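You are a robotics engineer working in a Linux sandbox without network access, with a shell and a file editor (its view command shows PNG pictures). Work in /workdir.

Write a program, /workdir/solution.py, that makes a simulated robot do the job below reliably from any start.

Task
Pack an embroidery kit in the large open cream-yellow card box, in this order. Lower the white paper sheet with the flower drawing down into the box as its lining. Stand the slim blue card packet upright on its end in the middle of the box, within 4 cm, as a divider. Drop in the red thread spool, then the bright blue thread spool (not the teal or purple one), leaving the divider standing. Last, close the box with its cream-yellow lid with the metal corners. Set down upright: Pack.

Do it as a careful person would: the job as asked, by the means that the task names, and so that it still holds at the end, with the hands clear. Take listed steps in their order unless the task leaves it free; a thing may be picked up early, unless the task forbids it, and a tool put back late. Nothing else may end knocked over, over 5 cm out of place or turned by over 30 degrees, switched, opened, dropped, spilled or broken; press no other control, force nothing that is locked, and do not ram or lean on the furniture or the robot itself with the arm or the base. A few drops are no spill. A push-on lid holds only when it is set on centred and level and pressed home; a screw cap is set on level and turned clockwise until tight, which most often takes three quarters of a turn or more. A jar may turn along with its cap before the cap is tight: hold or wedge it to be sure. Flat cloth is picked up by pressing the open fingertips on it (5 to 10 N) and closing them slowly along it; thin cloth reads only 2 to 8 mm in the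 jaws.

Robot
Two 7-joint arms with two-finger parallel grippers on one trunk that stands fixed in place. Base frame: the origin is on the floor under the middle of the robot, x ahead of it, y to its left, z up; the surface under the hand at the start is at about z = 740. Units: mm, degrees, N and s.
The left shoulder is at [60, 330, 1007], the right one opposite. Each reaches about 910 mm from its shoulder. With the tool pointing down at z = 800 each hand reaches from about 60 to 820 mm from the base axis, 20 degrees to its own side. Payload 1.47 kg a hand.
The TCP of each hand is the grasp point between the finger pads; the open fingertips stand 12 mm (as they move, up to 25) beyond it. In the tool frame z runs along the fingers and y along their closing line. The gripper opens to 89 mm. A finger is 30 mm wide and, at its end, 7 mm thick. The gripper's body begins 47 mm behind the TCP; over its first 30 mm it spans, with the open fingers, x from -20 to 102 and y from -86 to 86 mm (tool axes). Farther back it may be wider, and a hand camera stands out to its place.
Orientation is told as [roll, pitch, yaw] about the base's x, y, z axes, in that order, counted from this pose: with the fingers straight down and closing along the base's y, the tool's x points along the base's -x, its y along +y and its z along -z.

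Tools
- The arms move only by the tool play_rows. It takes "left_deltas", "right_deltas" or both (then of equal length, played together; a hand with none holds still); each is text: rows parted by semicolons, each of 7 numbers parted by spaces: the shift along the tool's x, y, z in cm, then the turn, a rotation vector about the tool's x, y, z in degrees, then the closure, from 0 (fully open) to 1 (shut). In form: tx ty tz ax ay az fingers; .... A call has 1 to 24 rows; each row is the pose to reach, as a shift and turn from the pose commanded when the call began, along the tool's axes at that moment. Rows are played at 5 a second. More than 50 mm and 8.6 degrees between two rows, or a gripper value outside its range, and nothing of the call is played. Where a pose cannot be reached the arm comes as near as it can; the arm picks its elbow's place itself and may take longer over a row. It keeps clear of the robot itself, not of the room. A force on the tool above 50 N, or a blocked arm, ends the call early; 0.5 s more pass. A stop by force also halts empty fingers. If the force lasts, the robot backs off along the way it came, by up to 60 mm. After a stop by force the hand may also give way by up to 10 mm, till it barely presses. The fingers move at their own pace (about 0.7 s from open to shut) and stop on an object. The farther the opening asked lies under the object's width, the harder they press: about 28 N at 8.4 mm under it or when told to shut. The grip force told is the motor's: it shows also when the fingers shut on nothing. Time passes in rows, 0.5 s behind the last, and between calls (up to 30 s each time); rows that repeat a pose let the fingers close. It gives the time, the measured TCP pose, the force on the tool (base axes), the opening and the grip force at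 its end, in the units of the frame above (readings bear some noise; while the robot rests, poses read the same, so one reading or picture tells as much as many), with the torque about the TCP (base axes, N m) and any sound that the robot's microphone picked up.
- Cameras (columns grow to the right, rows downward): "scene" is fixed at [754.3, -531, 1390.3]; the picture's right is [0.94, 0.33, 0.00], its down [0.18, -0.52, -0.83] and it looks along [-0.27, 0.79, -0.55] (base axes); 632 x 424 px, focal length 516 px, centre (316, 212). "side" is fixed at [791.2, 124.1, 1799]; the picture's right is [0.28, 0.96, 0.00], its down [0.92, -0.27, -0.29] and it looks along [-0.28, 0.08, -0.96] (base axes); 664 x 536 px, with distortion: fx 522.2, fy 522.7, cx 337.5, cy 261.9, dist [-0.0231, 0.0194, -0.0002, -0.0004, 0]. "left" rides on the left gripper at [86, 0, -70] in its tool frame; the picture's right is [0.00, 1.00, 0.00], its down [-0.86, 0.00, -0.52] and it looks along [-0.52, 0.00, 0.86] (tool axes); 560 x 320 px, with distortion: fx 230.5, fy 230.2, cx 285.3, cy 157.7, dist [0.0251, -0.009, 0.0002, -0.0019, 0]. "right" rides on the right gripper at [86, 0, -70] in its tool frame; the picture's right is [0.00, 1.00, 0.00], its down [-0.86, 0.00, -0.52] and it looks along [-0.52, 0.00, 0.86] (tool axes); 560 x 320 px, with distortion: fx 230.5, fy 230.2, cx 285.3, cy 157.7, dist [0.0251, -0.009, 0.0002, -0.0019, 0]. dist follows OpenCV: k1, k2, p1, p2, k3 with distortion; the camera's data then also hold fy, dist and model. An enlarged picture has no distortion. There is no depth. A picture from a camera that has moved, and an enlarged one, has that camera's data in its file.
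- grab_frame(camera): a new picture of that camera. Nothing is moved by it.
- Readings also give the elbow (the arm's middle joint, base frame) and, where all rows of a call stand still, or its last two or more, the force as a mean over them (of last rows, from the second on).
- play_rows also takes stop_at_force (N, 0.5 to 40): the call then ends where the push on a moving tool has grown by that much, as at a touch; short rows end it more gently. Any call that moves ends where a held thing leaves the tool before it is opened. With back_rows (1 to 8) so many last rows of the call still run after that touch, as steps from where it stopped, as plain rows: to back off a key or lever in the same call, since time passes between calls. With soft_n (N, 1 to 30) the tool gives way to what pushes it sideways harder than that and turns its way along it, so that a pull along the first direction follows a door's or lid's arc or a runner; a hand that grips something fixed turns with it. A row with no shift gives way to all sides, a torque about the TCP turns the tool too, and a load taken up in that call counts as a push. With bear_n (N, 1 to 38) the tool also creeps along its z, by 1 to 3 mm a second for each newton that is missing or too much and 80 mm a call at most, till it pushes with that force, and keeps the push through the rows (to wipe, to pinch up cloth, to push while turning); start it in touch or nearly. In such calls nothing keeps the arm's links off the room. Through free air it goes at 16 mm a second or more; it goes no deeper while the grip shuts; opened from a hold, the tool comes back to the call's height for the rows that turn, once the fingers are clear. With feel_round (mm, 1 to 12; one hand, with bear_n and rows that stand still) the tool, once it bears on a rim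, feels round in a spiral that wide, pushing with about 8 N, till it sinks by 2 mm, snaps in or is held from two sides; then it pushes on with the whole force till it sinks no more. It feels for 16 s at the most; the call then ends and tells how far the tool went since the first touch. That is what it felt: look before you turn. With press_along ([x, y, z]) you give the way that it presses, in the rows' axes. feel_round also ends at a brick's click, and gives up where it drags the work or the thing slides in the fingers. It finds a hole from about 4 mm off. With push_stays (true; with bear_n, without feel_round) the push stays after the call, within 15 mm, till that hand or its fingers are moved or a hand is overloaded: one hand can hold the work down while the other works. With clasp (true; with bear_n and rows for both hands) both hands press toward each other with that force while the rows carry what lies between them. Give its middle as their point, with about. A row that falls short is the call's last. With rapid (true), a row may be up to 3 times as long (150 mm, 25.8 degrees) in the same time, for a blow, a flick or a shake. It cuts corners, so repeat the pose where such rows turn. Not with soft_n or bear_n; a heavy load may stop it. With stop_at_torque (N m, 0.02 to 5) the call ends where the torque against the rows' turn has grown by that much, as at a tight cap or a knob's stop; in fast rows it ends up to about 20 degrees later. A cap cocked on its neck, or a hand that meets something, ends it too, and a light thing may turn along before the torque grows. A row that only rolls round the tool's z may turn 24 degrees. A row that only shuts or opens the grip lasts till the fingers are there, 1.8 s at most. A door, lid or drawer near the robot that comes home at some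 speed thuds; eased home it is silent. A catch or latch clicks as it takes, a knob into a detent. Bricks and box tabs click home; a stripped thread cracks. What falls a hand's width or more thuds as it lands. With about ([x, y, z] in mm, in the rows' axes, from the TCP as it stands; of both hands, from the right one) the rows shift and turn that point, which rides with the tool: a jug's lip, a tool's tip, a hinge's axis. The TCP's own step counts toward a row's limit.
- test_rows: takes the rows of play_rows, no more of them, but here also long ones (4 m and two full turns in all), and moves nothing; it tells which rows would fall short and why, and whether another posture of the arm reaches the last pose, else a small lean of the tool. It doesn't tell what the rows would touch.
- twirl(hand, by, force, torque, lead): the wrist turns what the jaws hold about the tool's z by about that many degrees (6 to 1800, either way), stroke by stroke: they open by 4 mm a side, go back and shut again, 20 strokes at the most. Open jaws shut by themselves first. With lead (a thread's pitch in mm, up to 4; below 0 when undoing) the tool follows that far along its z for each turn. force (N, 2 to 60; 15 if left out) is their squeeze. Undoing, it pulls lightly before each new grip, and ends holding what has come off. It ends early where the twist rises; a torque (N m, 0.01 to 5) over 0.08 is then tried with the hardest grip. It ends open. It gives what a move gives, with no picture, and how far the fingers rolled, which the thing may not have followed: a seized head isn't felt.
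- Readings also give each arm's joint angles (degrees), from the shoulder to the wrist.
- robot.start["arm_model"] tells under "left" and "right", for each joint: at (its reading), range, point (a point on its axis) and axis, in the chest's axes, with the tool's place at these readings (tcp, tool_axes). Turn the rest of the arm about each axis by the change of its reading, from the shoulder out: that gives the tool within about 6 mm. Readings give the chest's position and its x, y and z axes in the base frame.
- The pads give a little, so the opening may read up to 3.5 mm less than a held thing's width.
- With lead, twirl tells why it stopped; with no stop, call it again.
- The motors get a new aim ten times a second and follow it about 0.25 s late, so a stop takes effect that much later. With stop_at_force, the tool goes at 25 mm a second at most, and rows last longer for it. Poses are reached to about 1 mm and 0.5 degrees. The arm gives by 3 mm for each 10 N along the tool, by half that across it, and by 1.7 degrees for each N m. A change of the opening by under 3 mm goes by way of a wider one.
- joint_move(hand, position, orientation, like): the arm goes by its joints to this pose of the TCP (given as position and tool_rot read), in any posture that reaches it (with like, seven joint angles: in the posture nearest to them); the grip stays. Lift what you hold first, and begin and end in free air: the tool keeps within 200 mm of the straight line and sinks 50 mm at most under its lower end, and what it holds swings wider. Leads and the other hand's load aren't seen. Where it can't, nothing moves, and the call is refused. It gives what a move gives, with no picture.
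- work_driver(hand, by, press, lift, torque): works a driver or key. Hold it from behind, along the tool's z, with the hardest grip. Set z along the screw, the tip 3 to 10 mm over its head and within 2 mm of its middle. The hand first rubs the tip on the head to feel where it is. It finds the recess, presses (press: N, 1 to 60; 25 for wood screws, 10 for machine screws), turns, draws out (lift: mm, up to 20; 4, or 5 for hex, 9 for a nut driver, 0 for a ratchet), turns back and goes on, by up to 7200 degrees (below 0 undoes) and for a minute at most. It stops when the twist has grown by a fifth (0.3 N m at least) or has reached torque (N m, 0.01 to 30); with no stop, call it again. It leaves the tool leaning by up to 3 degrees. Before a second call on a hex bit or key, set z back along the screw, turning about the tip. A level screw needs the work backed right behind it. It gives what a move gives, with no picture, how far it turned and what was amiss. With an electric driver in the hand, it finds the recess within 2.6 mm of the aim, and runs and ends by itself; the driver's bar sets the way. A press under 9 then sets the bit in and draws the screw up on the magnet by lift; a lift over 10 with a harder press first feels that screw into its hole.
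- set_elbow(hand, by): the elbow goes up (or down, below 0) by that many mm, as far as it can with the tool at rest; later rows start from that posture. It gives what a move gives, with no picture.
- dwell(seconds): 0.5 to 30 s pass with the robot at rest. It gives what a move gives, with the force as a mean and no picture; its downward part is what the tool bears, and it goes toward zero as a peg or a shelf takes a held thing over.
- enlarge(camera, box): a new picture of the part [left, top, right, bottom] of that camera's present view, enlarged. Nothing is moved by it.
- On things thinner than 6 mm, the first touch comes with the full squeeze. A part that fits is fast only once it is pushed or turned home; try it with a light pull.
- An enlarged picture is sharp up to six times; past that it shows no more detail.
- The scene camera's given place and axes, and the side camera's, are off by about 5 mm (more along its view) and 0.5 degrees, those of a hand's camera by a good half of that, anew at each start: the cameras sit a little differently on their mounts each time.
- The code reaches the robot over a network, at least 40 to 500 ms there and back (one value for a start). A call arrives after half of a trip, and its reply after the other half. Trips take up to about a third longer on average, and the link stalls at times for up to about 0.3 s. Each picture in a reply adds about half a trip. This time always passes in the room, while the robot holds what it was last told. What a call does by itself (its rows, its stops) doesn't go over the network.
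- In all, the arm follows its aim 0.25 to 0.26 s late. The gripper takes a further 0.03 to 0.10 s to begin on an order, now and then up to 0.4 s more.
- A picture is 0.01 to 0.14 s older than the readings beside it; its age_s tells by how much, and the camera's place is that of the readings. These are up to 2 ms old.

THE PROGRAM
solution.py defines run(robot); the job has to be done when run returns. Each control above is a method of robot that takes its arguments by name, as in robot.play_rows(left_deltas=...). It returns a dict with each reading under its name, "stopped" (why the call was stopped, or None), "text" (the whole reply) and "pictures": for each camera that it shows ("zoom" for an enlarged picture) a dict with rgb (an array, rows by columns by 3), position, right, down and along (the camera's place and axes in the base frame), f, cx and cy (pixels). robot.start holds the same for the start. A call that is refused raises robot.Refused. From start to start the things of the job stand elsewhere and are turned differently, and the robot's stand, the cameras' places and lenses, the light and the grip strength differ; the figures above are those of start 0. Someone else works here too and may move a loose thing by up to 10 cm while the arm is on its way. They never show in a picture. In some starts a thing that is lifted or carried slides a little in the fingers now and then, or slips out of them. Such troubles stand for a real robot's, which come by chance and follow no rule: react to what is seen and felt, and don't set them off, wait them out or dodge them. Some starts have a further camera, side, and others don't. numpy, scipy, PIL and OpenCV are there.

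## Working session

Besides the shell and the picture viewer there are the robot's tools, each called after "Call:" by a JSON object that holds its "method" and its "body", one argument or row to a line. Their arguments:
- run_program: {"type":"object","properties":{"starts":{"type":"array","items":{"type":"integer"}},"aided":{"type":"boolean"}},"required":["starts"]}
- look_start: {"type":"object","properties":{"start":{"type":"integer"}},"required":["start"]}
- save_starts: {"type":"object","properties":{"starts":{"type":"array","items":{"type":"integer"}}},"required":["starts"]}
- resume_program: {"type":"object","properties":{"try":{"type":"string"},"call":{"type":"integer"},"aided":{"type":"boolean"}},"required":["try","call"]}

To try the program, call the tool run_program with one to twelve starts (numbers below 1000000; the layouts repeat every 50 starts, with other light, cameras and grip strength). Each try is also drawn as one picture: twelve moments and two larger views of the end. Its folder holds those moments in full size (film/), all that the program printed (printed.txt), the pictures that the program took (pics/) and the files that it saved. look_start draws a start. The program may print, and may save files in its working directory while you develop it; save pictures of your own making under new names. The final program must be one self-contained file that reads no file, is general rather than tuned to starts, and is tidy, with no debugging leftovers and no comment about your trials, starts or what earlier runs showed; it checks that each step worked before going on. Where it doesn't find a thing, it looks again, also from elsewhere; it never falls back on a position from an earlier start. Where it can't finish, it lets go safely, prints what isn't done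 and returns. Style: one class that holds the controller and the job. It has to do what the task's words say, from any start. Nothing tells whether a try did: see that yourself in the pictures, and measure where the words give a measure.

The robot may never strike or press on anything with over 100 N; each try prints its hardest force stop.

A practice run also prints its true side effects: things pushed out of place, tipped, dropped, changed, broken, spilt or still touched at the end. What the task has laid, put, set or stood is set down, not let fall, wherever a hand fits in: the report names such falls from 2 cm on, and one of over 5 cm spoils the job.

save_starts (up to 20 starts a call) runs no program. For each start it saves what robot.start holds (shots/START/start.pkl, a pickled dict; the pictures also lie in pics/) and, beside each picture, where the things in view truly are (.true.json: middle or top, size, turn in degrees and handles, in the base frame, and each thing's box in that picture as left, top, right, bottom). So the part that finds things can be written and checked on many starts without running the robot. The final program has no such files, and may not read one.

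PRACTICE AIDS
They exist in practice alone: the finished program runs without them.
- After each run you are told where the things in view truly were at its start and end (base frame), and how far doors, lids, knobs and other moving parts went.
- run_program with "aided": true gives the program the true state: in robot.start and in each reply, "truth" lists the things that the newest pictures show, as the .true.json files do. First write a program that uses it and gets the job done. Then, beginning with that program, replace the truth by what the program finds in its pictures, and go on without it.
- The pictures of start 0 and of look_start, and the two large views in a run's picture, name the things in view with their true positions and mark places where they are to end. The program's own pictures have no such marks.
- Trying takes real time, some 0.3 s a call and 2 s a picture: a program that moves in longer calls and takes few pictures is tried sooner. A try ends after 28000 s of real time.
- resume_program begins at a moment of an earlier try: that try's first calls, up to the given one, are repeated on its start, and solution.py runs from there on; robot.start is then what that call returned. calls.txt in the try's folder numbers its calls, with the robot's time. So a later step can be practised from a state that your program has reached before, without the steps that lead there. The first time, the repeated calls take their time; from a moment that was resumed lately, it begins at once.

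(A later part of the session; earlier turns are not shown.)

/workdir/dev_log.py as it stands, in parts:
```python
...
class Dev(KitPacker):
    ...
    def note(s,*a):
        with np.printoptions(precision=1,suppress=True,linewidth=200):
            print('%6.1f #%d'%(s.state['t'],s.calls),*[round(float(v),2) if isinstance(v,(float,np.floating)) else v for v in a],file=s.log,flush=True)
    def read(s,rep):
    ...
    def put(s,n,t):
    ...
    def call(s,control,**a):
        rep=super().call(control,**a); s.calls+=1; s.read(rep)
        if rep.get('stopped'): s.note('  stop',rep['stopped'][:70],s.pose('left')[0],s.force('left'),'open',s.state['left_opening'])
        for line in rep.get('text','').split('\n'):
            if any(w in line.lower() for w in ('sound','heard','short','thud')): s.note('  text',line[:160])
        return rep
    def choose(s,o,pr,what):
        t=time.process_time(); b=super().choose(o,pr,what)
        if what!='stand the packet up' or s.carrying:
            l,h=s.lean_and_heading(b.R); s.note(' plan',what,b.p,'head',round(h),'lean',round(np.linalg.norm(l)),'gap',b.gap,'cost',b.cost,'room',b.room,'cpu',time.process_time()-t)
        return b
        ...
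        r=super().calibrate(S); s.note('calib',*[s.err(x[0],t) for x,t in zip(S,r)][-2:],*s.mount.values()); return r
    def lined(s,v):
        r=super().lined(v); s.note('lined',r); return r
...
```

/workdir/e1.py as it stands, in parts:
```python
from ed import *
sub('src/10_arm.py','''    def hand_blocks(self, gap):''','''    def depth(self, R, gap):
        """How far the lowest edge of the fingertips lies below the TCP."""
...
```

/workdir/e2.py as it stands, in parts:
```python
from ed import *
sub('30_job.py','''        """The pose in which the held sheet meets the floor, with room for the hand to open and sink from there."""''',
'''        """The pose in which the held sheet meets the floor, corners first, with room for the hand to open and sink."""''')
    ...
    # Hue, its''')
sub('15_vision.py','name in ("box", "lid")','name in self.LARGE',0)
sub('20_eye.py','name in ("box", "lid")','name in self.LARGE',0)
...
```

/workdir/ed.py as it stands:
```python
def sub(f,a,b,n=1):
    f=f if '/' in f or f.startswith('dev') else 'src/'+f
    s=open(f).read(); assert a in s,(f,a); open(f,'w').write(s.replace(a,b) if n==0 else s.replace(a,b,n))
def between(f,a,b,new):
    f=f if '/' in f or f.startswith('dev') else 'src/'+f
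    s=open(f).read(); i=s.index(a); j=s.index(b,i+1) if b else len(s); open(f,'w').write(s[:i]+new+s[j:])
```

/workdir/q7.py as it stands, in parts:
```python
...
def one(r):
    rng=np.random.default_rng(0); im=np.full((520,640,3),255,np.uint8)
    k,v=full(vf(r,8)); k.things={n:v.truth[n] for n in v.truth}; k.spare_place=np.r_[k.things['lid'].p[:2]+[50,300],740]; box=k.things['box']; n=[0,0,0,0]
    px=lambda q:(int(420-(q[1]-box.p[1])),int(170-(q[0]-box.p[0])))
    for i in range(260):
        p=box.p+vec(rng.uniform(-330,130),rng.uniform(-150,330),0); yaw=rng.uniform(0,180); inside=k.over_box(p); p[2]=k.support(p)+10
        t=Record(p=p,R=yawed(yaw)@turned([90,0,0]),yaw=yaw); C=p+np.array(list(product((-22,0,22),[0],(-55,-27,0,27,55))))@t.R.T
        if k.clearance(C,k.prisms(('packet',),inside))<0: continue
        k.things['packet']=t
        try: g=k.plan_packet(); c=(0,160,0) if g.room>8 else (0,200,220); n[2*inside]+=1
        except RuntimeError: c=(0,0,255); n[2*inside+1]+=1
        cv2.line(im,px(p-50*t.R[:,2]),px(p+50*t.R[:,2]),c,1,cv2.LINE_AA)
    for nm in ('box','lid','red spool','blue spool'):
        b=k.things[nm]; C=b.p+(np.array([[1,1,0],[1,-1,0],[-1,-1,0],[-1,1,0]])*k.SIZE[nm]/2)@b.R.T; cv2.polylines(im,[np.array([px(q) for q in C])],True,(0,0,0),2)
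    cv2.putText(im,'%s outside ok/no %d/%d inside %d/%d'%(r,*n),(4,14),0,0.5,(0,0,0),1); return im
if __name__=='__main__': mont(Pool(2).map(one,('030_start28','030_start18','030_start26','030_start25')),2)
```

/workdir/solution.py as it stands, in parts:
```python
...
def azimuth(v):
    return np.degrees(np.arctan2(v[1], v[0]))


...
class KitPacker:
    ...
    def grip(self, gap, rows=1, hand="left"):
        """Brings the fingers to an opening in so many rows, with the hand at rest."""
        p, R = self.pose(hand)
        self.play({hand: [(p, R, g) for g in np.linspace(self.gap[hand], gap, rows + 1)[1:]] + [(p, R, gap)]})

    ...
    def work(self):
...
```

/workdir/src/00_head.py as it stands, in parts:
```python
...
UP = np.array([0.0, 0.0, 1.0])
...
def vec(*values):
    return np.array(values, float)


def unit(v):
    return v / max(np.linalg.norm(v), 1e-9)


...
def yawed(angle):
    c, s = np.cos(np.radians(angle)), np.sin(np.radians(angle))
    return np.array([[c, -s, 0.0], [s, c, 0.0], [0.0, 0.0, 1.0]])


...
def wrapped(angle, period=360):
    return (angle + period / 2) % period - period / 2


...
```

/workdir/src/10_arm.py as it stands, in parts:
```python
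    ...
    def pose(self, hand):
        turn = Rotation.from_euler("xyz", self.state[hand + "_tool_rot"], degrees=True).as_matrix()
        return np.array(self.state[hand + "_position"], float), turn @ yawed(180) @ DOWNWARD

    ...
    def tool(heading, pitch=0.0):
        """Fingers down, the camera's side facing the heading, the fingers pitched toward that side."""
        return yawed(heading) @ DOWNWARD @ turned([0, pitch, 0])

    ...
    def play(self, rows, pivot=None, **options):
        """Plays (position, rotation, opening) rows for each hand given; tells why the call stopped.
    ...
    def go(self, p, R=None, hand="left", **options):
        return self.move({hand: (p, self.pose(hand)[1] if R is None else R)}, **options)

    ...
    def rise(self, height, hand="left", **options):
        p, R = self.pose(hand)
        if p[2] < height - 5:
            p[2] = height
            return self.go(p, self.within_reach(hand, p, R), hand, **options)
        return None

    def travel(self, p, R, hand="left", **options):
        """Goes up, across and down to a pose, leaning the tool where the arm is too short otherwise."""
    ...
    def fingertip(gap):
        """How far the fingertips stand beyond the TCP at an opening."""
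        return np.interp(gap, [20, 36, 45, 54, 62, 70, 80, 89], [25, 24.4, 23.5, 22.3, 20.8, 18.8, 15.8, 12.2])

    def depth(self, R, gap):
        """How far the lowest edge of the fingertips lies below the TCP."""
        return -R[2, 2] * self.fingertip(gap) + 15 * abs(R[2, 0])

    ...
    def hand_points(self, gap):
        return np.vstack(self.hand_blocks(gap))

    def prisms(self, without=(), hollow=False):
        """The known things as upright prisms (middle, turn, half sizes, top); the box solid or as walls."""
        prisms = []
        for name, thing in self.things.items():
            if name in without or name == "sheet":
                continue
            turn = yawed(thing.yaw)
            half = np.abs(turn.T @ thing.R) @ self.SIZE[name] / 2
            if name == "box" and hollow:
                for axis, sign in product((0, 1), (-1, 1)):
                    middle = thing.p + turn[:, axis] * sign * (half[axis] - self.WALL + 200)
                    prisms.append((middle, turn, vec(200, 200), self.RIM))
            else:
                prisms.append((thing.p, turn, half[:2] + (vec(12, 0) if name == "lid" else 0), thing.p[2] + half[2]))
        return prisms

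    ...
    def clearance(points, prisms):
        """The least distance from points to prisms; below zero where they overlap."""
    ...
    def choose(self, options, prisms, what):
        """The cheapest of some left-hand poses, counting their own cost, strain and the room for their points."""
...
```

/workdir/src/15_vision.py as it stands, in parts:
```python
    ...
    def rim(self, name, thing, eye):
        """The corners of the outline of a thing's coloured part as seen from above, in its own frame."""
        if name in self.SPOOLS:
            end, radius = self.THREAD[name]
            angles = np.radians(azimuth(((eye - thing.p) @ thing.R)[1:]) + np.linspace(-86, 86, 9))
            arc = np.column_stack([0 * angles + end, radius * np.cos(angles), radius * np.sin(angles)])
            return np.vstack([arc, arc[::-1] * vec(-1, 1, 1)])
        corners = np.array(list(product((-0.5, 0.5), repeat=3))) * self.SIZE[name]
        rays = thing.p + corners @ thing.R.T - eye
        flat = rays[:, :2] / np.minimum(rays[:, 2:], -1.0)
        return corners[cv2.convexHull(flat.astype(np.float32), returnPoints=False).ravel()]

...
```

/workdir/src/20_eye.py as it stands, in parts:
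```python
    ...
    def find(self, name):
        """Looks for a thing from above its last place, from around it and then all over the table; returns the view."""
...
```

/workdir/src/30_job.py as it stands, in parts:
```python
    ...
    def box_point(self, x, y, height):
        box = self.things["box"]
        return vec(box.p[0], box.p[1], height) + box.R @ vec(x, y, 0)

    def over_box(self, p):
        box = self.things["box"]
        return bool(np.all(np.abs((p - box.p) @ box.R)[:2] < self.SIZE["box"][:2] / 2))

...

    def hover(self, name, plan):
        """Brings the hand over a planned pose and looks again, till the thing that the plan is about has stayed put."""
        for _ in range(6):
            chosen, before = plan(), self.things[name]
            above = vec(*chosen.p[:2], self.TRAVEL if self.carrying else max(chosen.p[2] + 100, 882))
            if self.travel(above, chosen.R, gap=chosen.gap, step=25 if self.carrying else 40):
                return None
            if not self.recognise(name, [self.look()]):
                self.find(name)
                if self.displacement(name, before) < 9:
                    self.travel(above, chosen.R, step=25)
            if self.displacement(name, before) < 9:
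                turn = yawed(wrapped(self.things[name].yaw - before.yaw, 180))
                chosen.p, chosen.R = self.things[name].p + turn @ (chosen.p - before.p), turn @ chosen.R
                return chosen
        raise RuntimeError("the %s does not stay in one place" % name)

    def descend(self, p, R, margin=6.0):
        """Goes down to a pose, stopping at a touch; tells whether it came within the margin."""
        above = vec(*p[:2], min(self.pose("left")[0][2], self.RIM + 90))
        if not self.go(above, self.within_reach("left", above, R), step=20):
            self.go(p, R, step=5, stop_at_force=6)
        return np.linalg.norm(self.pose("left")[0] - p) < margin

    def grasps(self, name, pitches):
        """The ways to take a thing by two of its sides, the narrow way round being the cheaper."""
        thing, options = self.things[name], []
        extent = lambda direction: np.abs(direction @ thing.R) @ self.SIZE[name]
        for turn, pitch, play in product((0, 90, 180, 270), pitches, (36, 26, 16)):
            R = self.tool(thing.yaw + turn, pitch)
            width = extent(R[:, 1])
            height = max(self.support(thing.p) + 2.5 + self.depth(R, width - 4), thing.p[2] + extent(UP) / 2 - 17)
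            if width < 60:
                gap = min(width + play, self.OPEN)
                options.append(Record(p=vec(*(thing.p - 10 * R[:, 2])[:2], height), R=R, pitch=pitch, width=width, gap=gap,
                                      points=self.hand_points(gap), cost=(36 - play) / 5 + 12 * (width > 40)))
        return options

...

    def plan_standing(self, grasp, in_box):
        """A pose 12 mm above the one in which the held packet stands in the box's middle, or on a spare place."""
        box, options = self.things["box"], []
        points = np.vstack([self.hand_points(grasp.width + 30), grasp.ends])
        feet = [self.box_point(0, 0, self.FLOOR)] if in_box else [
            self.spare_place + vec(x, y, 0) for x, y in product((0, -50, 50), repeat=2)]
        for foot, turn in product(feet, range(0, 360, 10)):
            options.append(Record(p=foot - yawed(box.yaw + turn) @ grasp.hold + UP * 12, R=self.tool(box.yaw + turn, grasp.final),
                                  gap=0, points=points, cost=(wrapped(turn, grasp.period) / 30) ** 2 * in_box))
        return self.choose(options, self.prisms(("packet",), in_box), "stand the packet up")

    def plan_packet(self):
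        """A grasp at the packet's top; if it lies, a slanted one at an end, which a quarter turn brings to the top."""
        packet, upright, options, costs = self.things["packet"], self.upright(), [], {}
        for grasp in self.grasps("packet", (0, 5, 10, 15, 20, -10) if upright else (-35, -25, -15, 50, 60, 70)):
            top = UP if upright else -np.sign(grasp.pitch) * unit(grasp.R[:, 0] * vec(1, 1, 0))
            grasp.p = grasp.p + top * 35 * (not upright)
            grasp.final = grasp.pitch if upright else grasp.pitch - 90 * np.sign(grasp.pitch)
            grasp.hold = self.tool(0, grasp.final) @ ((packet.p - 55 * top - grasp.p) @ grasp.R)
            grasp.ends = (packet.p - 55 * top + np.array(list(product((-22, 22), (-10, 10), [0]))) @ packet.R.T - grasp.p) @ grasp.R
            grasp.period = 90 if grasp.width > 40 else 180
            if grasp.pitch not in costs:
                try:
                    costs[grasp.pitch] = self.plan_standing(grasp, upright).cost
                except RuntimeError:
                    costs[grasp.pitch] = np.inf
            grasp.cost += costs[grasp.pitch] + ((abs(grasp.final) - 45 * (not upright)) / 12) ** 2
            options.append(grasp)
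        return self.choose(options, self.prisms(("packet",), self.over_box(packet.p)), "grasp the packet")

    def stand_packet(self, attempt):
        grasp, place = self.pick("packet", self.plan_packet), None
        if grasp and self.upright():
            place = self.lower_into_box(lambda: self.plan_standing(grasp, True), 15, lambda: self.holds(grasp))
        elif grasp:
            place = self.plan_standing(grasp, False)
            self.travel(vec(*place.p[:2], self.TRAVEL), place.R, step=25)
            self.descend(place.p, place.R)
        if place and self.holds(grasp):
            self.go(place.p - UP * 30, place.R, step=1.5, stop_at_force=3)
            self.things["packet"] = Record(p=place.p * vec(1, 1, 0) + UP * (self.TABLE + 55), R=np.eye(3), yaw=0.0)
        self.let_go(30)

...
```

View /workdir/m.png

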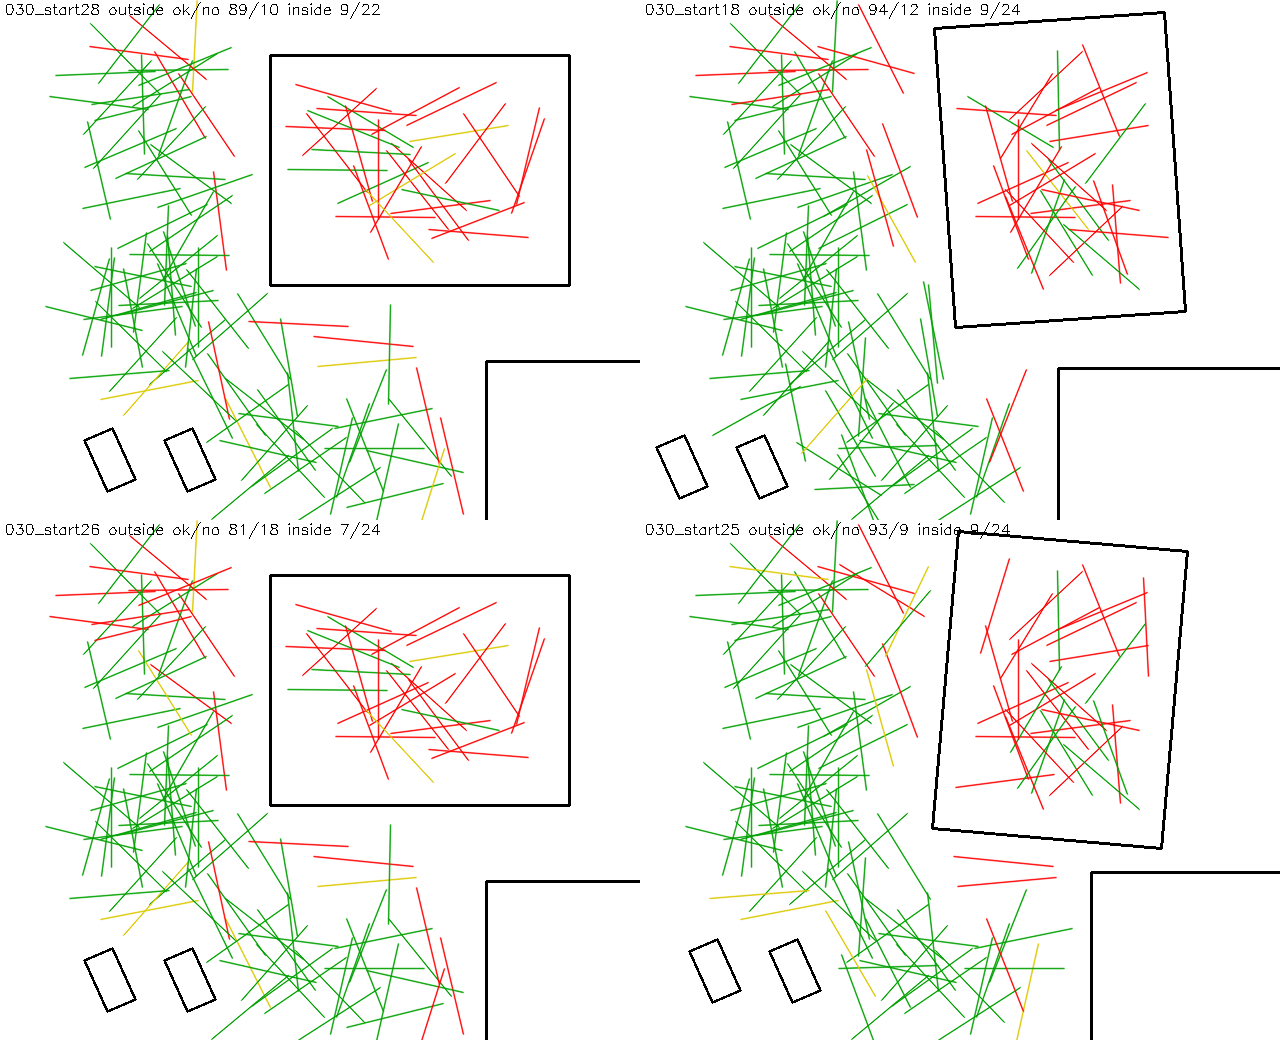

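```bash
cd /workdir && for r in runs/0[12]*_* runs/030_*; do [ -f $r/log.txt ] || continue; grep -q "left the tool" $r/log.txt || continue; python - $r <<'EOF'
import sys,re,numpy as np
r=sys.argv[1]; L=open(r+'/log.txt').read().split('\n'); box=None; last={}
for i,l in enumerate(L):
    m=re.search(r'TRUE (\w+ ?\w*) \[([^\]]*)\] ([-\d.]+) tilt ([-\d.]+)',l)
    if m:
        last[m.group(1)]=(np.array(m.group(2).split(),float),float(m.group(3)),m.group(4),l[:12])
    if 'left the tool' in l and 'left hand' in l and 'open 6' not in l:
        n=max((n for n in last if n in('packet','red spool','blue spool')),key=lambda n:float(last[n][3].split('#')[0]))
        b=last['box']; a=np.radians(b[1]); d=last[n][0]-b[0]; q=(d[0]*np.cos(a)+d[1]*np.sin(a),-d[0]*np.sin(a)+d[1]*np.cos(a))
        print(r[5:],l[:12],n,'z',last[n][0][2],'tilt',last[n][2],'box frame',np.round(q),'IN' if abs(q[0])<115 and abs(q[1])<150 else '')
EOF
done; sed -n '/plan stand the packet up/,/DONE .*packet/p' runs/030_start18/log.txt | cut -c1-150 | head -50
```

```text
019_start2  123.3 #44   packet z 750.0 tilt 90 box frame [-163.  179.] 
020_start0   98.6 #43   packet z 795.0 tilt 0 box frame [-174.  315.] 
020_start0   99.4 #44   packet z 795.0 tilt 0 box frame [-174.  315.] 
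025_start13  103.7 #44   packet z 795.0 tilt 0 box frame [-26. 261.] 
025_start3   98.4 #44   packet z 795.0 tilt 0 box frame [-385.  302.] 
028_start1   55.3 #24   packet z 795.0 tilt 0 box frame [-203.  459.] 
030_start18  108.3 #45   packet z 762.0 tilt 90 box frame [-237.  -94.] 
030_start18  135.2 #56   packet z 750.0 tilt 90 box frame [-251. -132.] 
030_start28  168.1 #90   packet z 750.0 tilt 90 box frame [-296.  122.] 
030_start28  200.2 #105  packet z 750.0 tilt 90 box frame [-268.   69.] 
030_start31  103.6 #44   packet z 795.0 tilt 0 box frame [351. 317.] 
 104.2 #44  plan stand the packet up [698.9 156.4 849. ] head 95 lean 10 gap 0 cost 0.0 room 27.94 cpu 0.0
 108.3 #45    TRUE packet [587. 382. 762.] -126.0 tilt 90
 108.3 #45   stop stopped in row 18 (left hand): the held thing left the tool; the comma [605.7 238.2 989.5] [-0.2 -0.9 -0.5] open 0.0
 108.3 #45   text heard: thud
 111.6 #47 see box [10] [698.1 154.8 802. ] 95 m 0.71 s 0.73 err [1.1 2.8 0.  0.9] cpu 0.08
 111.6 #47 see packet [10] [586.9 385.5 762. ] 54 m 0.84 s 1.0 err [-0.1  3.5  0.   0.4] cpu 1.12
 111.6 #47 DONE ['sheet'] [-19  11  39  88  -9  62   5]
 111.6 #47  plan grasp the packet [610.6 418.6 771.6] head 54 lean 35 gap 56.0 cost 1.37 room 99.0 cpu 0.0
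 118.5 #50 see packet [11] [585.2 383.5 762. ] 53 m 0.89 s 1.0 err [-1.8  1.5  0.  -0.5] cpu 0.89
 129.6 #53    TRUE packet [584. 384. 762.] -37.0 tilt 90
 133.6 #55    TRUE packet [583. 384. 981.] -1.0 tilt 88
 133.6 #55  plan stand the packet up [477.6 260.8 847.7] head -75 lean 55 gap 0 cost 0.68 room 17.89 cpu 0.14
 135.2 #56    TRUE packet [548. 393. 750.] -27.0 tilt 90
 135.2 #56   stop stopped in row 5 (left hand): the held thing left the tool; the comman [588.7 393.2 990.1] [0.1 0.  0.4] open 0.0
 135.2 #56   text heard: thud
 149.1 #61 see box [12] [697.2 154.1 802. ] 95 m 0.68 s 0.72 err [0.2 2.1 0.  0.8] cpu 0.06
 149.1 #61 see packet [12] [547.  396.6 750. ] -27 m 0.92 s 1.0 err [-1.   3.6  0.   0.4] cpu 1.01
 149.1 #61 DONE ['sheet'] [-39  18  65  87 -20  64  12]
 149.1 #61  plan grasp the packet [565.2 433.  770.8] head 63 lean 35 gap 80.0 cost 13.44 room 76.63 cpu 0.0
 156.9 #64 see packet [13] [546.  394.7 750. ] 153 m 0.76 s 1.0 err [-2.   1.7  0.  -0.2] cpu 0.79
 170.4 #69    TRUE packet [546. 393. 971.] -27.0 tilt 90
 170.4 #69  plan stand the packet up [471.4 270.4 847.7] head -65 lean 55 gap 0 cost 0.74 room 18.56 cpu 0.15
 175.1 #70    TRUE packet [479. 253. 949.] -155.0 tilt 0
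 176.1 #71    TRUE packet [481. 251. 912.] -155.0 tilt 0
 181.1 #72    TRUE packet [479. 254. 805.] -155.0 tilt 0
 183.6 #73    TRUE packet [479. 254. 795.] -155.0 tilt 0
 183.6 #73   stop stopped in row 9 (left hand): the force on the tool changed by as much [471.2 271.5 836.7] [-0.2  0.   1.1] open 43.4
 192.8 #79 see box [14] [699.2 153.4 802. ] 95 m 0.74 s 0.82 err [2.2 1.4 0.  1.2] cpu 0.08
 192.8 #79 see packet [14] [479.9 253.9 795. ] 18 m 0.69 s 1.0 err [ 0.9  0.9  0.  -6.6] cpu 1.15
 192.8 #79 DONE ['sheet'] [-132  -11  143   88    9   62   -5]
 192.8 #79  plan grasp the packet [479.9 253.9 833. ] head 18 lean 0 gap 56.0 cost 0.0 room 19.27 cpu 0.0
 197.3 #82 see packet [15] [478.1 254.7 795. ] 205 m 0.74 s 1.0 err [-0.9  1.7  0.   0.4] cpu 1.37
 210.1 #87    TRUE packet [478. 255. 954.] -154.0 tilt 0
 210.1 #87  plan stand the packet up [699.2 153.4 849. ] head 95 lean 0 gap 0 cost 0.0 room 48.04 cpu 0.0
 212.9 #88    TRUE packet [702. 151. 953.] -85.0 tilt 1
 212.9 #89 see box [16] [694.4 151.6 802. ] 95 m 0.64 s 0.51 err [-2.6 -0.4  0.   0.6] cpu 0.07
 214.4 #90    TRUE packet [693. 151. 917.] -85.0 tilt 0
 219.2 #91    TRUE packet [694. 152. 813.] -85.0 tilt 0
 222.2 #92    TRUE sheet [694.8 145.2 744. ] 5.61 tilt 1.0
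 222.2 #92    TRUE packet [695. 151. 799.] -85.0 tilt 0
 222.2 #92   stop stopped in row 12 (left hand): the force on the tool changed by as muc [694.8 152.1 835.9] [ 0.2 -0.5  1. ] open 19.7
 233.1 #98 see box [17] [698.7 154.2 802. ] 95 m 0.79 s 0.71 err [1.7 2.2 0.  1.1] cpu 0.11
 233.1 #98 see packet [17] [695.4 153.4 799. ] 95 m 0.88 s 1.0 err [0.4 2.4 0.  0.6] cpu 0.65
 233.1 #98 DONE ['packet', 'sheet'] [-132  -10  144   90    8   62   -4]Traceback (most recent call last):
  File "<stdin>", line 8, in <module>
  File "<stdin>", line 8, in <lambda>
ValueError: could not convert string to float: '  65.8    TR'
Traceback (most recent call last):
  File "<stdin>", line 8, in <module>
  File "<stdin>", line 8, in <lambda>
ValueError: could not convert string to float: '  88.4    TR'
Traceback (most recent call last):
  File "<stdin>", line 8, in <module>
  File "<stdin>", line 8, in <lambda>
ValueError: could not convert string to float: '   0.0    TR'
```

```bash
cd /workdir && cat > e3.py <<'EOF'
from ed import *
sub('10_arm.py','''    def prisms(self,''','''    def corners(self, name, thing):
        return thing.p + np.array(list(product((-0.5, 0.5), repeat=3))) * self.SIZE[name] @ thing.R.T

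    def extent(self, name, direction):
        return np.abs(direction @ self.things[name].R) @ self.SIZE[name]

    def prisms(self,''')
between('30_job.py','    def hover(','            above = vec(','''    def drag(self, name):
        """Draws a thing that the fingers cannot get round into the open, with the shut fingertips on top of it."""
        thing, hand = self.things[name], self.hand_points(0)
        prisms, corners = self.prisms((name,), self.over_box(thing.p)), self.corners(name, thing)
        way = max((yawed(angle)[:, 0] * length for angle, length in product(range(0, 360, 20), (30, 55, 80))),
                  key=lambda way: min(self.clearance(corners + k * way, prisms) + 90 * (1 - k) for k in (0.3, 0.6, 1))
                  - np.linalg.norm(thing.p + way - self.spare_place) / 10)
        spot = thing.p + UP * self.extent(name, UP) / 2 + unit(way) * self.extent(name, unit(way)) / 8
        tools = [(self.tool(heading, pitch), pitch) for heading, pitch in product(range(0, 360, 15), range(-30, 41, 10))]
        push = self.choose([Record(p=vec(*(spot - self.fingertip(0) * R[:, 2])[:2], spot[2] + self.depth(R, 0)), R=R,
                                   points=np.vstack([hand, hand + way @ R]), cost=(pitch / 10) ** 2)
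                            for R, pitch in tools], prisms, "get at the " + name)
        self.travel(vec(*push.p[:2], self.TRAVEL), push.R, gap=0)
        if not self.descend(push.p + UP * 8, push.R, margin=4) or self.go(push.p - UP * 8, push.R, step=2, stop_at_force=2):
            p, R = self.pose("left")
            self.play({"left": [(p + way * k, R, 0) for k in np.linspace(-0.15, 1, 22).clip(0)]},
                      bear_n=4, press_along=[float(value) for value in -UP @ R])
        self.rise(self.TRAVEL, step=20)
        self.find(name)

    def hover(self, name, plan):
        """Brings the hand over a planned pose and looks again, till the thing that the plan is about has stayed put."""
        for _ in range(8):
            try:
                chosen, before = plan(), self.things[name]
            except RuntimeError:
                if self.carrying:
                    raise
                self.drag(name)
                continue
''')
sub('30_job.py','''        extent = lambda direction: np.abs(direction @ thing.R) @ self.SIZE[name]
''','')
sub('30_job.py','width = extent(R[:, 1])','width = self.extent(name, R[:, 1])')
sub('30_job.py','thing.p[2] + extent(UP) / 2 - 17','thing.p[2] + self.extent(name, UP) / 2 - 17')
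between('30_job.py','    def plan_standing(','    def stand_packet(','''    def plan_standing(self, grasp, in_box):
        """A pose 12 mm above the one in which the held packet rests in the box's middle, or on a spare place."""
        box, options = self.things["box"], []
        points = np.vstack([self.hand_points(grasp.width + 30), grasp.corners])
        feet = [self.box_point(0, 0, self.FLOOR)] if in_box else [
            self.spare_place + vec(x, y, 0) for x, y in product((0, -50, 50), repeat=2)]
        for foot, turn in product(feet, range(0, 360, 10)):
            cost = (wrapped(turn, 90 if grasp.width > 40 else 180) / 30) ** 2 if in_box else np.linalg.norm(foot - feet[0]) / 50
            options.append(Record(p=foot - yawed(box.yaw + turn) @ grasp.hold + UP * 12, R=self.tool(box.yaw + turn, grasp.final),
                                  gap=0, points=points, cost=cost))
        return self.choose(options, self.prisms(("packet",), in_box), "set the packet down")

    def packet_grasp(self, grasp, shift, top):
        """A grasp moved along the packet, with the pitch and the hold at which the given side of the packet is on top."""
        packet, p = self.things["packet"], grasp.p + shift
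        final = grasp.pitch if top[2] > 0.5 else grasp.pitch - 90 * np.sign(grasp.pitch)
        foot = packet.p - top * self.extent("packet", top) / 2
        return Record(**{**vars(grasp), "p": p}, final=final, hold=self.tool(0, final) @ ((foot - p) @ grasp.R),
                      corners=(self.corners("packet", packet) - p) @ grasp.R)

    def plan_packet(self):
        """A grasp at the packet's top; if it lies, a slanted one at an end, which a quarter turn brings to the top.

        Where there is no room for that, any grasp will do that gets it into the open.
        """
        packet, upright, options, costs = self.things["packet"], self.upright(), [], {}
        for grasp in self.grasps("packet", (0, 5, 10, 15, 20, -10) if upright else (-35, -25, -15, 50, 60, 70)):
            top = UP if upright else -np.sign(grasp.pitch) * unit(grasp.R[:, 0] * vec(1, 1, 0))
            grasp = self.packet_grasp(grasp, top * 35 * (not upright), top)
            if grasp.pitch not in costs:
                try:
                    costs[grasp.pitch] = self.plan_standing(grasp, upright).cost
                except RuntimeError:
                    costs[grasp.pitch] = np.inf
            grasp.cost += costs[grasp.pitch] + ((abs(grasp.final) - 45 * (not upright)) / 12) ** 2
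            options.append(grasp)
        for grasp, shift in product([] if upright else self.grasps("packet", range(-20, 31, 10)), range(-36, 37, 18)):
            options.append(self.packet_grasp(grasp, packet.R[:, 2] * shift, UP))
            options[-1].cost += 70 + (grasp.pitch / 15) ** 2 + (shift / 20) ** 2
        return self.choose(options, self.prisms(("packet",), self.over_box(packet.p)), "grasp the packet")

''')
sub('dev_log.py',"what!='stand the packet up'","what!='set the packet down'")
sub('15_vision.py','''        corners = np.array(list(product((-0.5, 0.5), repeat=3))) * self.SIZE[name]
        rays = thing.p + corners @ thing.R.T - eye
        flat = rays[:, :2] / np.minimum(rays[:, 2:], -1.0)
        return corners[cv2.convexHull(flat.astype(np.float32), returnPoints=False).ravel()]''','''        corners = self.corners(name, thing)
        flat = (corners - eye)[:, :2] / np.minimum((corners - eye)[:, 2:], -1.0)
        return (corners[cv2.convexHull(flat.astype(np.float32), returnPoints=False).ravel()] - thing.p) @ thing.R''')
EOF
python e3.py && python - <<'EOF'
s=open('q7.py').read()
s=s.replace("c=(0,160,0) if g.room>8 else (0,200,220); n[2*inside]+=1","c=(0,160,0) if g.final!=g.pitch else (255,120,0); n[2*inside]+=1")
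s=s.replace("except RuntimeError: c=(0,0,255); n[2*inside+1]+=1","""except RuntimeError:
            n[2*inside+1]+=1; k.travel=lambda *a,**b:1/0
            try: k.drag('packet')
            except ZeroDivisionError: c=(0,200,220)
            except RuntimeError: c=(0,0,255)""")
s=s.replace("for i in range(260):","for i in range(330):").replace("        k.things['packet']=t\n","        if not inside and k.clearance(C,k.prisms(('packet',)))>55: continue\n        k.things['packet']=t\n").replace("('030_start28','030_start18','030_start26','030_start25')","('030_start26','030_start18')")
open('q7.py','w').write(s)
EOF
time python q7.py
```

```text
real	1m52.308s
user	3m23.016s
sys	0m0.468s
```

View /workdir/m.png

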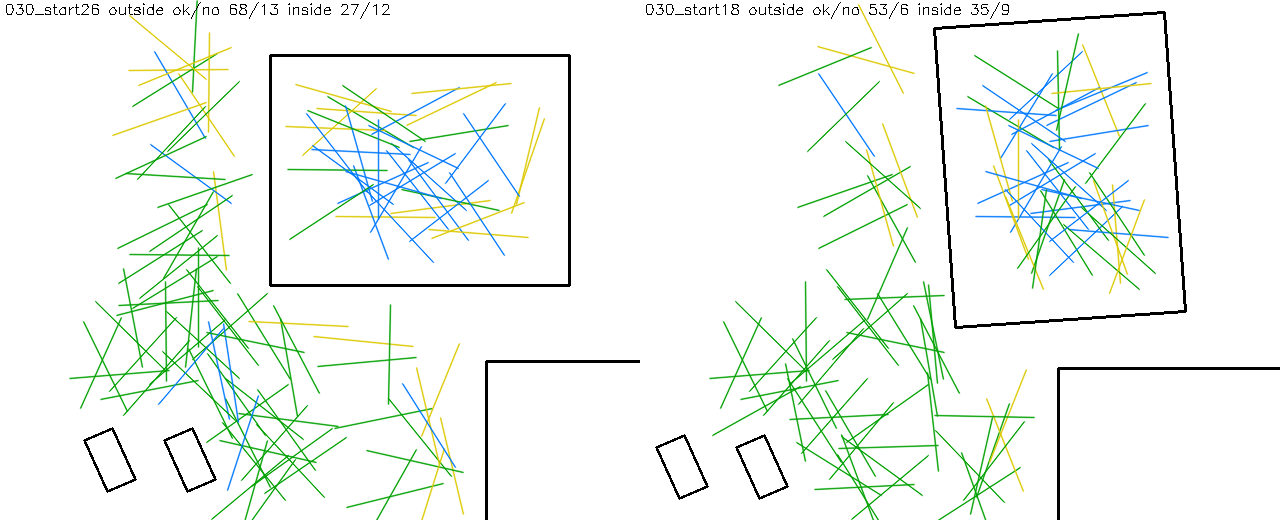

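```bash
cd /workdir && python - <<'EOF'
from ed import *
sub('30_job.py','''                  key=lambda way: min(self.clearance(corners + k * way, prisms) + 90 * (1 - k) for k in (0.3, 0.6, 1))
                  - np.linalg.norm(thing.p + way - self.spare_place) / 10)''','''                  key=lambda way: self.clearance(corners + way, prisms) - np.linalg.norm(thing.p + way - self.spare_place) / 10)''')
sub('dev_log.py','''    def lined(s,v):''','''    def drag(s,n):
        s.note('drag',n); super().drag(n)
    def lined(s,v):''')
EOF
cat > x8.py <<'EOF'

class Fault(Dev):
    CONTENTS=('sheet','packet'); dropped=False
    def pick(s,name,plan):
        g=super().pick(name,plan)
        if g and not s.dropped:
            s.dropped=True; rng=np.random.default_rng(int(s.truth['box'].p.sum())+SEED)
            p=s.box_point(rng.uniform(-110,110),rng.uniform(-140,140),990)
            s.travel(p,s.tool(azimuth(p-s.shoulder['left'])+rng.uniform(-90,90),rng.uniform(5,30))); s.grip(60); s.call('dwell',seconds=1)
            t=s.truth['packet']; b=s.truth['box']; print('landed',np.round((t.p-b.p)@b.R),'tilt',t.tilt); s.note('DROPPED'); return None
        return g
    def close_box(s): pass
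SEED=0
def run(robot):
    d=Fault(robot)
    try: d.work()
    except Exception as e:
        d.note(traceback.format_exc()); print('CRASH',repr(e))
EOF
cat src/*.py dev_log.py x8.py > solution.py; python -c "import solution"
```

```text
(no output)
```

Call:
{"method": "run_program", "body": {
  "starts": [33,34,35,36,37,38,24,26],
  "aided": true
}}

```text
start 33: the program ran to its end; ended at 257 s after 133 calls; force stops 0; side effects: none; picture: runs/035_start33/film.png
truly, at the start (base frame, mm): pattern sheet middle [430.0, 250.0, 740.0]; cream storage box middle [690.0, 121.0, 802.0], turned -97.0 degrees; bead pack middle [601.0, 440.0, 795.0], turned 35.0 degrees; cream storage box top [690.0, 121.0, 744.0], turned -97.0 degrees; thread spool middle [400.0, 400.0, 755.0], turned -105.0 degrees; thread spool middle [400.0, 480.0, 755.0], turned -105.0 degrees; cream storage box lid middle [380.0, -50.0, 835.0], turned 0.0 degrees; archive box lid middle [380.0, -50.0, 806.0], turned 0.0 degrees; archive box middle [380.0, -50.0, 778.0], turned 0.0 degrees
truly, at the end (base frame, mm): pattern sheet middle [694.0, 115.0, 744.0]; cream storage box middle [690.0, 121.0, 802.0], turned -97.0 degrees; bead pack middle [691.0, 123.0, 799.0], turned 82.0 degrees; cream storage box top [690.0, 121.0, 744.0], turned -97.0 degrees; thread spool middle [400.0, 400.0, 755.0], turned -105.0 degrees; thread spool middle [400.0, 480.0, 755.0], turned -105.0 degrees; cream storage box lid middle [380.0, -50.0, 835.0], turned 0.0 degrees; lint roller middle [560.0, 660.0, 766.0], turned -85.0 degrees
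truly, parts that move: teal iron dial turns from 0 (shut) to 270 (open) degrees: 0 at the start, 0 to 0 on the way, 0 at the end
landed [ -40. -104.   -3.] tilt 0

start 34: the program ran to its end; ended at 130 s after 53 calls; force stops 0; side effects: bead pack tipped; bead pack was dropped, not set down; bead pack was let fall 18 cm into its place; picture: runs/035_start34/film.png
truly, at the start (base frame, mm): pattern sheet middle [380.0, 300.0, 740.0]; cream storage box middle [666.0, 186.0, 802.0], turned -176.0 degrees; bead pack middle [438.0, 657.0, 795.0], turned 4.0 degrees; cream storage box top [666.0, 186.0, 744.0], turned -176.0 degrees; thread spool middle [350.0, 450.0, 755.0], turned -105.0 degrees; thread spool middle [350.0, 530.0, 755.0], turned -105.0 degrees; cream storage box lid middle [330.0, 0.0, 835.0], turned 0.0 degrees; archive box lid middle [330.0, 0.0, 806.0], turned 0.0 degrees; archive box middle [330.0, 0.0, 778.0], turned 0.0 degrees
truly, at the end (base frame, mm): pattern sheet middle [659.0, 189.0, 744.0]; cream storage box middle [666.0, 186.0, 802.0], turned -176.0 degrees; bead pack middle [663.0, 185.0, 766.0], turned 131.0 degrees; cream storage box top [666.0, 186.0, 744.0], turned -176.0 degrees; thread spool middle [350.0, 450.0, 755.0], turned -105.0 degrees; thread spool middle [350.0, 530.0, 755.0], turned -105.0 degrees; cream storage box lid middle [330.0, 0.0, 835.0], turned 0.0 degrees; lint roller middle [510.0, 710.0, 766.0], turned -85.0 degrees
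truly, parts that move: teal iron dial turns from 0 (shut) to 270 (open) degrees: 0 at the start, 0 to 0 on the way, 0 at the end
landed [  3.   1. -36.] tilt 90

start 35: the program ran to its end; ended at 283 s after 116 calls; force stops 0; side effects: none; picture: runs/035_start35/film.png
truly, at the start (base frame, mm): pattern sheet middle [380.0, 250.0, 740.0]; cream storage box middle [611.0, 161.0, 802.0], turned 4.0 degrees; bead pack middle [432.0, 576.0, 795.0], turned 69.0 degrees; cream storage box top [611.0, 161.0, 744.0], turned 4.0 degrees; thread spool middle [350.0, 400.0, 755.0], turned -105.0 degrees; thread spool middle [350.0, 480.0, 755.0], turned -105.0 degrees; cream storage box lid middle [330.0, -50.0, 835.0], turned 0.0 degrees; archive box lid middle [330.0, -50.0, 806.0], turned 0.0 degrees; archive box middle [330.0, -50.0, 778.0], turned 0.0 degrees; lint roller middle [510.0, 660.0, 766.0], turned -85.0 degrees
truly, at the end (base frame, mm): pattern sheet middle [598.0, 154.0, 744.0]; cream storage box middle [611.0, 161.0, 802.0], turned 4.0 degrees; bead pack middle [614.0, 160.0, 799.0], turned 3.0 degrees; cream storage box top [611.0, 161.0, 744.0], turned 4.0 degrees; thread spool middle [350.0, 400.0, 755.0], turned -105.0 degrees; thread spool middle [350.0, 480.0, 755.0], turned -105.0 degrees; cream storage box lid middle [330.0, -50.0, 835.0], turned 0.0 degrees; lint roller middle [510.0, 660.0, 766.0], turned -85.0 degrees; sponge middle [600.0, 610.0, 756.0]
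truly, parts that move: teal iron dial turns from 0 (shut) to 270 (open) degrees: 0 at the start, 0 to 0 on the way, 0 at the end
landed [-18. 258. -52.] tilt 90

start 36: the program ran to its end; ended at 267 s after 113 calls; force stops 0; side effects: none; picture: runs/035_start36/film.png
truly, at the start (base frame, mm): pattern sheet middle [480.0, 250.0, 740.0]; cream storage box middle [722.0, 145.0, 802.0], turned 179.0 degrees; bead pack middle [542.0, 538.0, 795.0], turned -124.0 degrees; cream storage box top [722.0, 145.0, 744.0], turned 179.0 degrees; thread spool middle [450.0, 400.0, 755.0], turned -105.0 degrees; thread spool middle [450.0, 480.0, 755.0], turned -105.0 degrees; cream storage box lid middle [430.0, -50.0, 835.0], turned 0.0 degrees; archive box lid middle [430.0, -50.0, 806.0], turned 0.0 degrees; archive box middle [430.0, -50.0, 778.0], turned 0.0 degrees
truly, at the end (base frame, mm): pattern sheet middle [716.0, 142.0, 744.0]; cream storage box middle [723.0, 144.0, 802.0], turned 179.0 degrees; bead pack middle [723.0, 143.0, 799.0], turned -1.0 degrees; cream storage box top [723.0, 144.0, 744.0], turned 179.0 degrees; thread spool middle [450.0, 400.0, 755.0], turned -105.0 degrees; thread spool middle [450.0, 480.0, 755.0], turned -105.0 degrees; cream storage box lid middle [430.0, -50.0, 835.0], turned 0.0 degrees; lint roller middle [610.0, 660.0, 766.0], turned -85.0 degrees
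truly, parts that move: teal iron dial turns from 0 (shut) to 270 (open) degrees: 0 at the start, 0 to 0 on the way, 0 at the end
landed [-36. -44. -48.] tilt 90

start 37: the program ran to its end; ended at 211 s after 108 calls; force stops 0; side effects: bead pack was dropped, not set down; bead pack was let fall 14 cm into its place; picture: runs/035_start37/film.png
truly, at the start (base frame, mm): pattern sheet middle [380.0, 300.0, 740.0]; cream storage box middle [655.0, 189.0, 802.0], turned 166.0 degrees; bead pack middle [533.0, 474.0, 795.0], turned 121.0 degrees; cream storage box top [655.0, 189.0, 744.0], turned 166.0 degrees; thread spool middle [350.0, 450.0, 755.0], turned -105.0 degrees; thread spool middle [350.0, 530.0, 755.0], turned -105.0 degrees; cream storage box lid middle [330.0, 0.0, 835.0], turned 0.0 degrees; archive box lid middle [330.0, 0.0, 806.0], turned 0.0 degrees; archive box middle [330.0, 0.0, 778.0], turned 0.0 degrees; lint roller middle [510.0, 710.0, 766.0], turned -85.0 degrees
truly, at the end (base frame, mm): pattern sheet middle [651.0, 193.0, 745.0]; cream storage box middle [655.0, 189.0, 802.0], turned 166.0 degrees; bead pack middle [590.0, 150.0, 799.0], turned -117.0 degrees; cream storage box top [655.0, 189.0, 744.0], turned 166.0 degrees; thread spool middle [350.0, 450.0, 755.0], turned -105.0 degrees; thread spool middle [350.0, 530.0, 755.0], turned -105.0 degrees; cream storage box lid middle [330.0, 0.0, 835.0], turned 0.0 degrees; teal iron dial middle [896.0, 102.0, 830.0], turned to 0.0 degrees (shut 0.0, open 270.0); teal iron middle [896.0, 102.0, 824.0], turned 82.0 degrees; thread spool middle [870.0, 300.0, 768.0], turned -90.0 degrees; teal iron rest middle [895.0, 100.0, 746.0], turned -90.0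 degrees; bobbin middle [825.0, 355.0, 746.0], turned -90.0 degrees; thread spool middle [890.0, 355.0, 768.0], turned -90.0 degrees; bobbin middle [815.0, 400.0, 746.0], turned -90.0 degrees; thread spool middle [945.0, 330.0, 768.0], turned -90.0 degrees; thread spool middle [875.0, 410.0, 768.0], turned -90.0 degrees
truly, parts that move: copier power key slides from 0 (shut) to 2 (open) mm: -0 at the start, -0 to -0 on the way, -0 at the end; copy key slides from 0 (shut) to 2 (open) mm: -0 at the start, -0 to -0 on the way, -0 at the end; teal iron dial turns from 0 (shut) to 270 (open) degrees: 0 at the start, 0 to 0 on the way, 0 at the end
landed [54. 54. -3.] tilt 0
Stopped: the packet is not to be seen. Not done: packet, lid.

start 38: the program ran to its end; ended at 232 s after 135 calls; force stops 0; side effects: bead pack tipped; bead pack was dropped, not set down; bead pack was let fall 18 cm into its place; picture: runs/035_start38/film.png
truly, at the start (base frame, mm): pattern sheet middle [480.0, 250.0, 740.0]; cream storage box middle [740.0, 170.0, 802.0], turned 0.0 degrees; bead pack middle [584.0, 254.0, 795.0], turned 164.0 degrees; cream storage box top [740.0, 170.0, 744.0], turned 0.0 degrees; thread spool middle [450.0, 400.0, 755.0], turned -105.0 degrees; thread spool middle [450.0, 480.0, 755.0], turned -105.0 degrees; cream storage box lid middle [430.0, -50.0, 835.0], turned 0.0 degrees; archive box lid middle [430.0, -50.0, 806.0], turned 0.0 degrees; archive box middle [430.0, -50.0, 778.0], turned 0.0 degrees
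truly, at the end (base frame, mm): pattern sheet middle [741.0, 183.0, 746.0]; cream storage box middle [745.0, 176.0, 802.0], turned 0.0 degrees; bead pack middle [741.0, 76.0, 766.0], turned -45.0 degrees; cream storage box top [745.0, 176.0, 744.0], turned 0.0 degrees; thread spool middle [450.0, 400.0, 755.0], turned -105.0 degrees; thread spool middle [450.0, 480.0, 755.0], turned -105.0 degrees; cream storage box lid middle [430.0, -50.0, 835.0], turned 0.0 degrees; embroidery hoop middle [823.0, 452.0, 744.0], turned 40.0 degrees; sponge middle [700.0, 610.0, 756.0]; bobbin middle [915.0, 350.0, 746.0], turned -90.0 degrees; lint roller middle [610.0, 660.0, 766.0], turned -85.0 degrees; bobbin middle [925.0, 305.0, 746.0], turned -90.0 degrees; thread spool middle [975.0, 360.0, 768.0], turned -90.0 degrees; coat button middle [968.0, 447.0, 746.0], turned -90.0 degrees; coat button middle [968.0, 472.0, 746.0], turned -90.0 degrees; button dish middle [980.0, 460.0, 758.0], turned -90.0 degrees
truly, parts that move: teal iron dial turns from 0 (shut) to 270 (open) degrees: 0 at the start, 0 to 0 on the way, 0 at the end
landed [  -4. -100.  -36.] tilt 90
CRASH AttributeError("'types.SimpleNamespace' object has no attribute 'gap'")

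start 24: the program ran to its end; ended at 127 s after 52 calls; force stops 0; side effects: bead pack tipped; bead pack was dropped, not set down; bead pack was let fall 20 cm into its place; picture: runs/035_start24/film.png
truly, at the start (base frame, mm): pattern sheet middle [430.0, 250.0, 740.0]; cream storage box middle [690.0, 170.0, 802.0], turned 0.0 degrees; bead pack middle [519.0, 483.0, 795.0], turned -117.0 degrees; cream storage box top [690.0, 170.0, 744.0], turned 0.0 degrees; thread spool middle [400.0, 400.0, 755.0], turned -105.0 degrees; thread spool middle [400.0, 480.0, 755.0], turned -105.0 degrees; cream storage box lid middle [380.0, -50.0, 835.0], turned 0.0 degrees; archive box lid middle [380.0, -50.0, 806.0], turned 0.0 degrees; archive box middle [380.0, -50.0, 778.0], turned 0.0 degrees
truly, at the end (base frame, mm): pattern sheet middle [686.0, 165.0, 746.0]; cream storage box middle [690.0, 170.0, 802.0], turned 0.0 degrees; bead pack middle [721.0, 89.0, 754.0], turned -89.0 degrees; cream storage box top [690.0, 170.0, 744.0], turned 0.0 degrees; thread spool middle [400.0, 400.0, 755.0], turned -105.0 degrees; thread spool middle [400.0, 480.0, 755.0], turned -105.0 degrees; cream storage box lid middle [380.0, -50.0, 835.0], turned 0.0 degrees; teal iron dial middle [946.0, 52.0, 830.0], turned to 0.0 degrees (shut 0.0, open 270.0)
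truly, parts that move: teal iron dial turns from 0 (shut) to 270 (open) degrees: 0 at the start, 0 to 0 on the way, 0 at the end
landed [ 31. -81. -48.] tilt 90
CRASH AttributeError("'types.SimpleNamespace' object has no attribute 'gap'")

start 26: the program ran to its end; ended at 518 s after 295 calls; force stops 1, the hardest at 76 N; side effects: pattern sheet is still touched; picture: runs/035_start26/film.png
truly, at the start (base frame, mm): pattern sheet middle [480.0, 250.0, 740.0]; cream storage box middle [740.0, 170.0, 802.0], turned 0.0 degrees; bead pack middle [415.0, 545.0, 795.0], turned 114.0 degrees; cream storage box top [740.0, 170.0, 744.0], turned 0.0 degrees; thread spool middle [450.0, 400.0, 755.0], turned -105.0 degrees; thread spool middle [450.0, 480.0, 755.0], turned -105.0 degrees; cream storage box lid middle [430.0, -50.0, 835.0], turned 0.0 degrees; archive box lid middle [430.0, -50.0, 806.0], turned 0.0 degrees; archive box middle [430.0, -50.0, 778.0], turned 0.0 degrees; lint roller middle [610.0, 660.0, 766.0], turned -85.0 degrees; sponge middle [700.0, 610.0, 756.0]
truly, at the end (base frame, mm): pattern sheet middle [367.0, 521.0, 981.0]; cream storage box middle [735.0, 180.0, 802.0], turned 0.0 degrees; bead pack middle [418.0, 535.0, 797.0], turned 115.0 degrees; cream storage box top [735.0, 180.0, 744.0], turned 0.0 degrees; thread spool middle [450.0, 400.0, 755.0], turned -105.0 degrees; thread spool middle [450.0, 480.0, 755.0], turned -105.0 degrees; cream storage box lid middle [430.0, -50.0, 835.0], turned 0.0 degrees; lint roller middle [610.0, 660.0, 766.0], turned -85.0 degrees; sponge middle [700.0, 610.0, 756.0]
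truly, parts that move: teal iron dial turns from 0 (shut) to 270 (open) degrees: 0 at the start, 0 to 0 on the way, 0 at the end
Stopped: the packet does not get into the box as it should. Not done: packet, lid.
```

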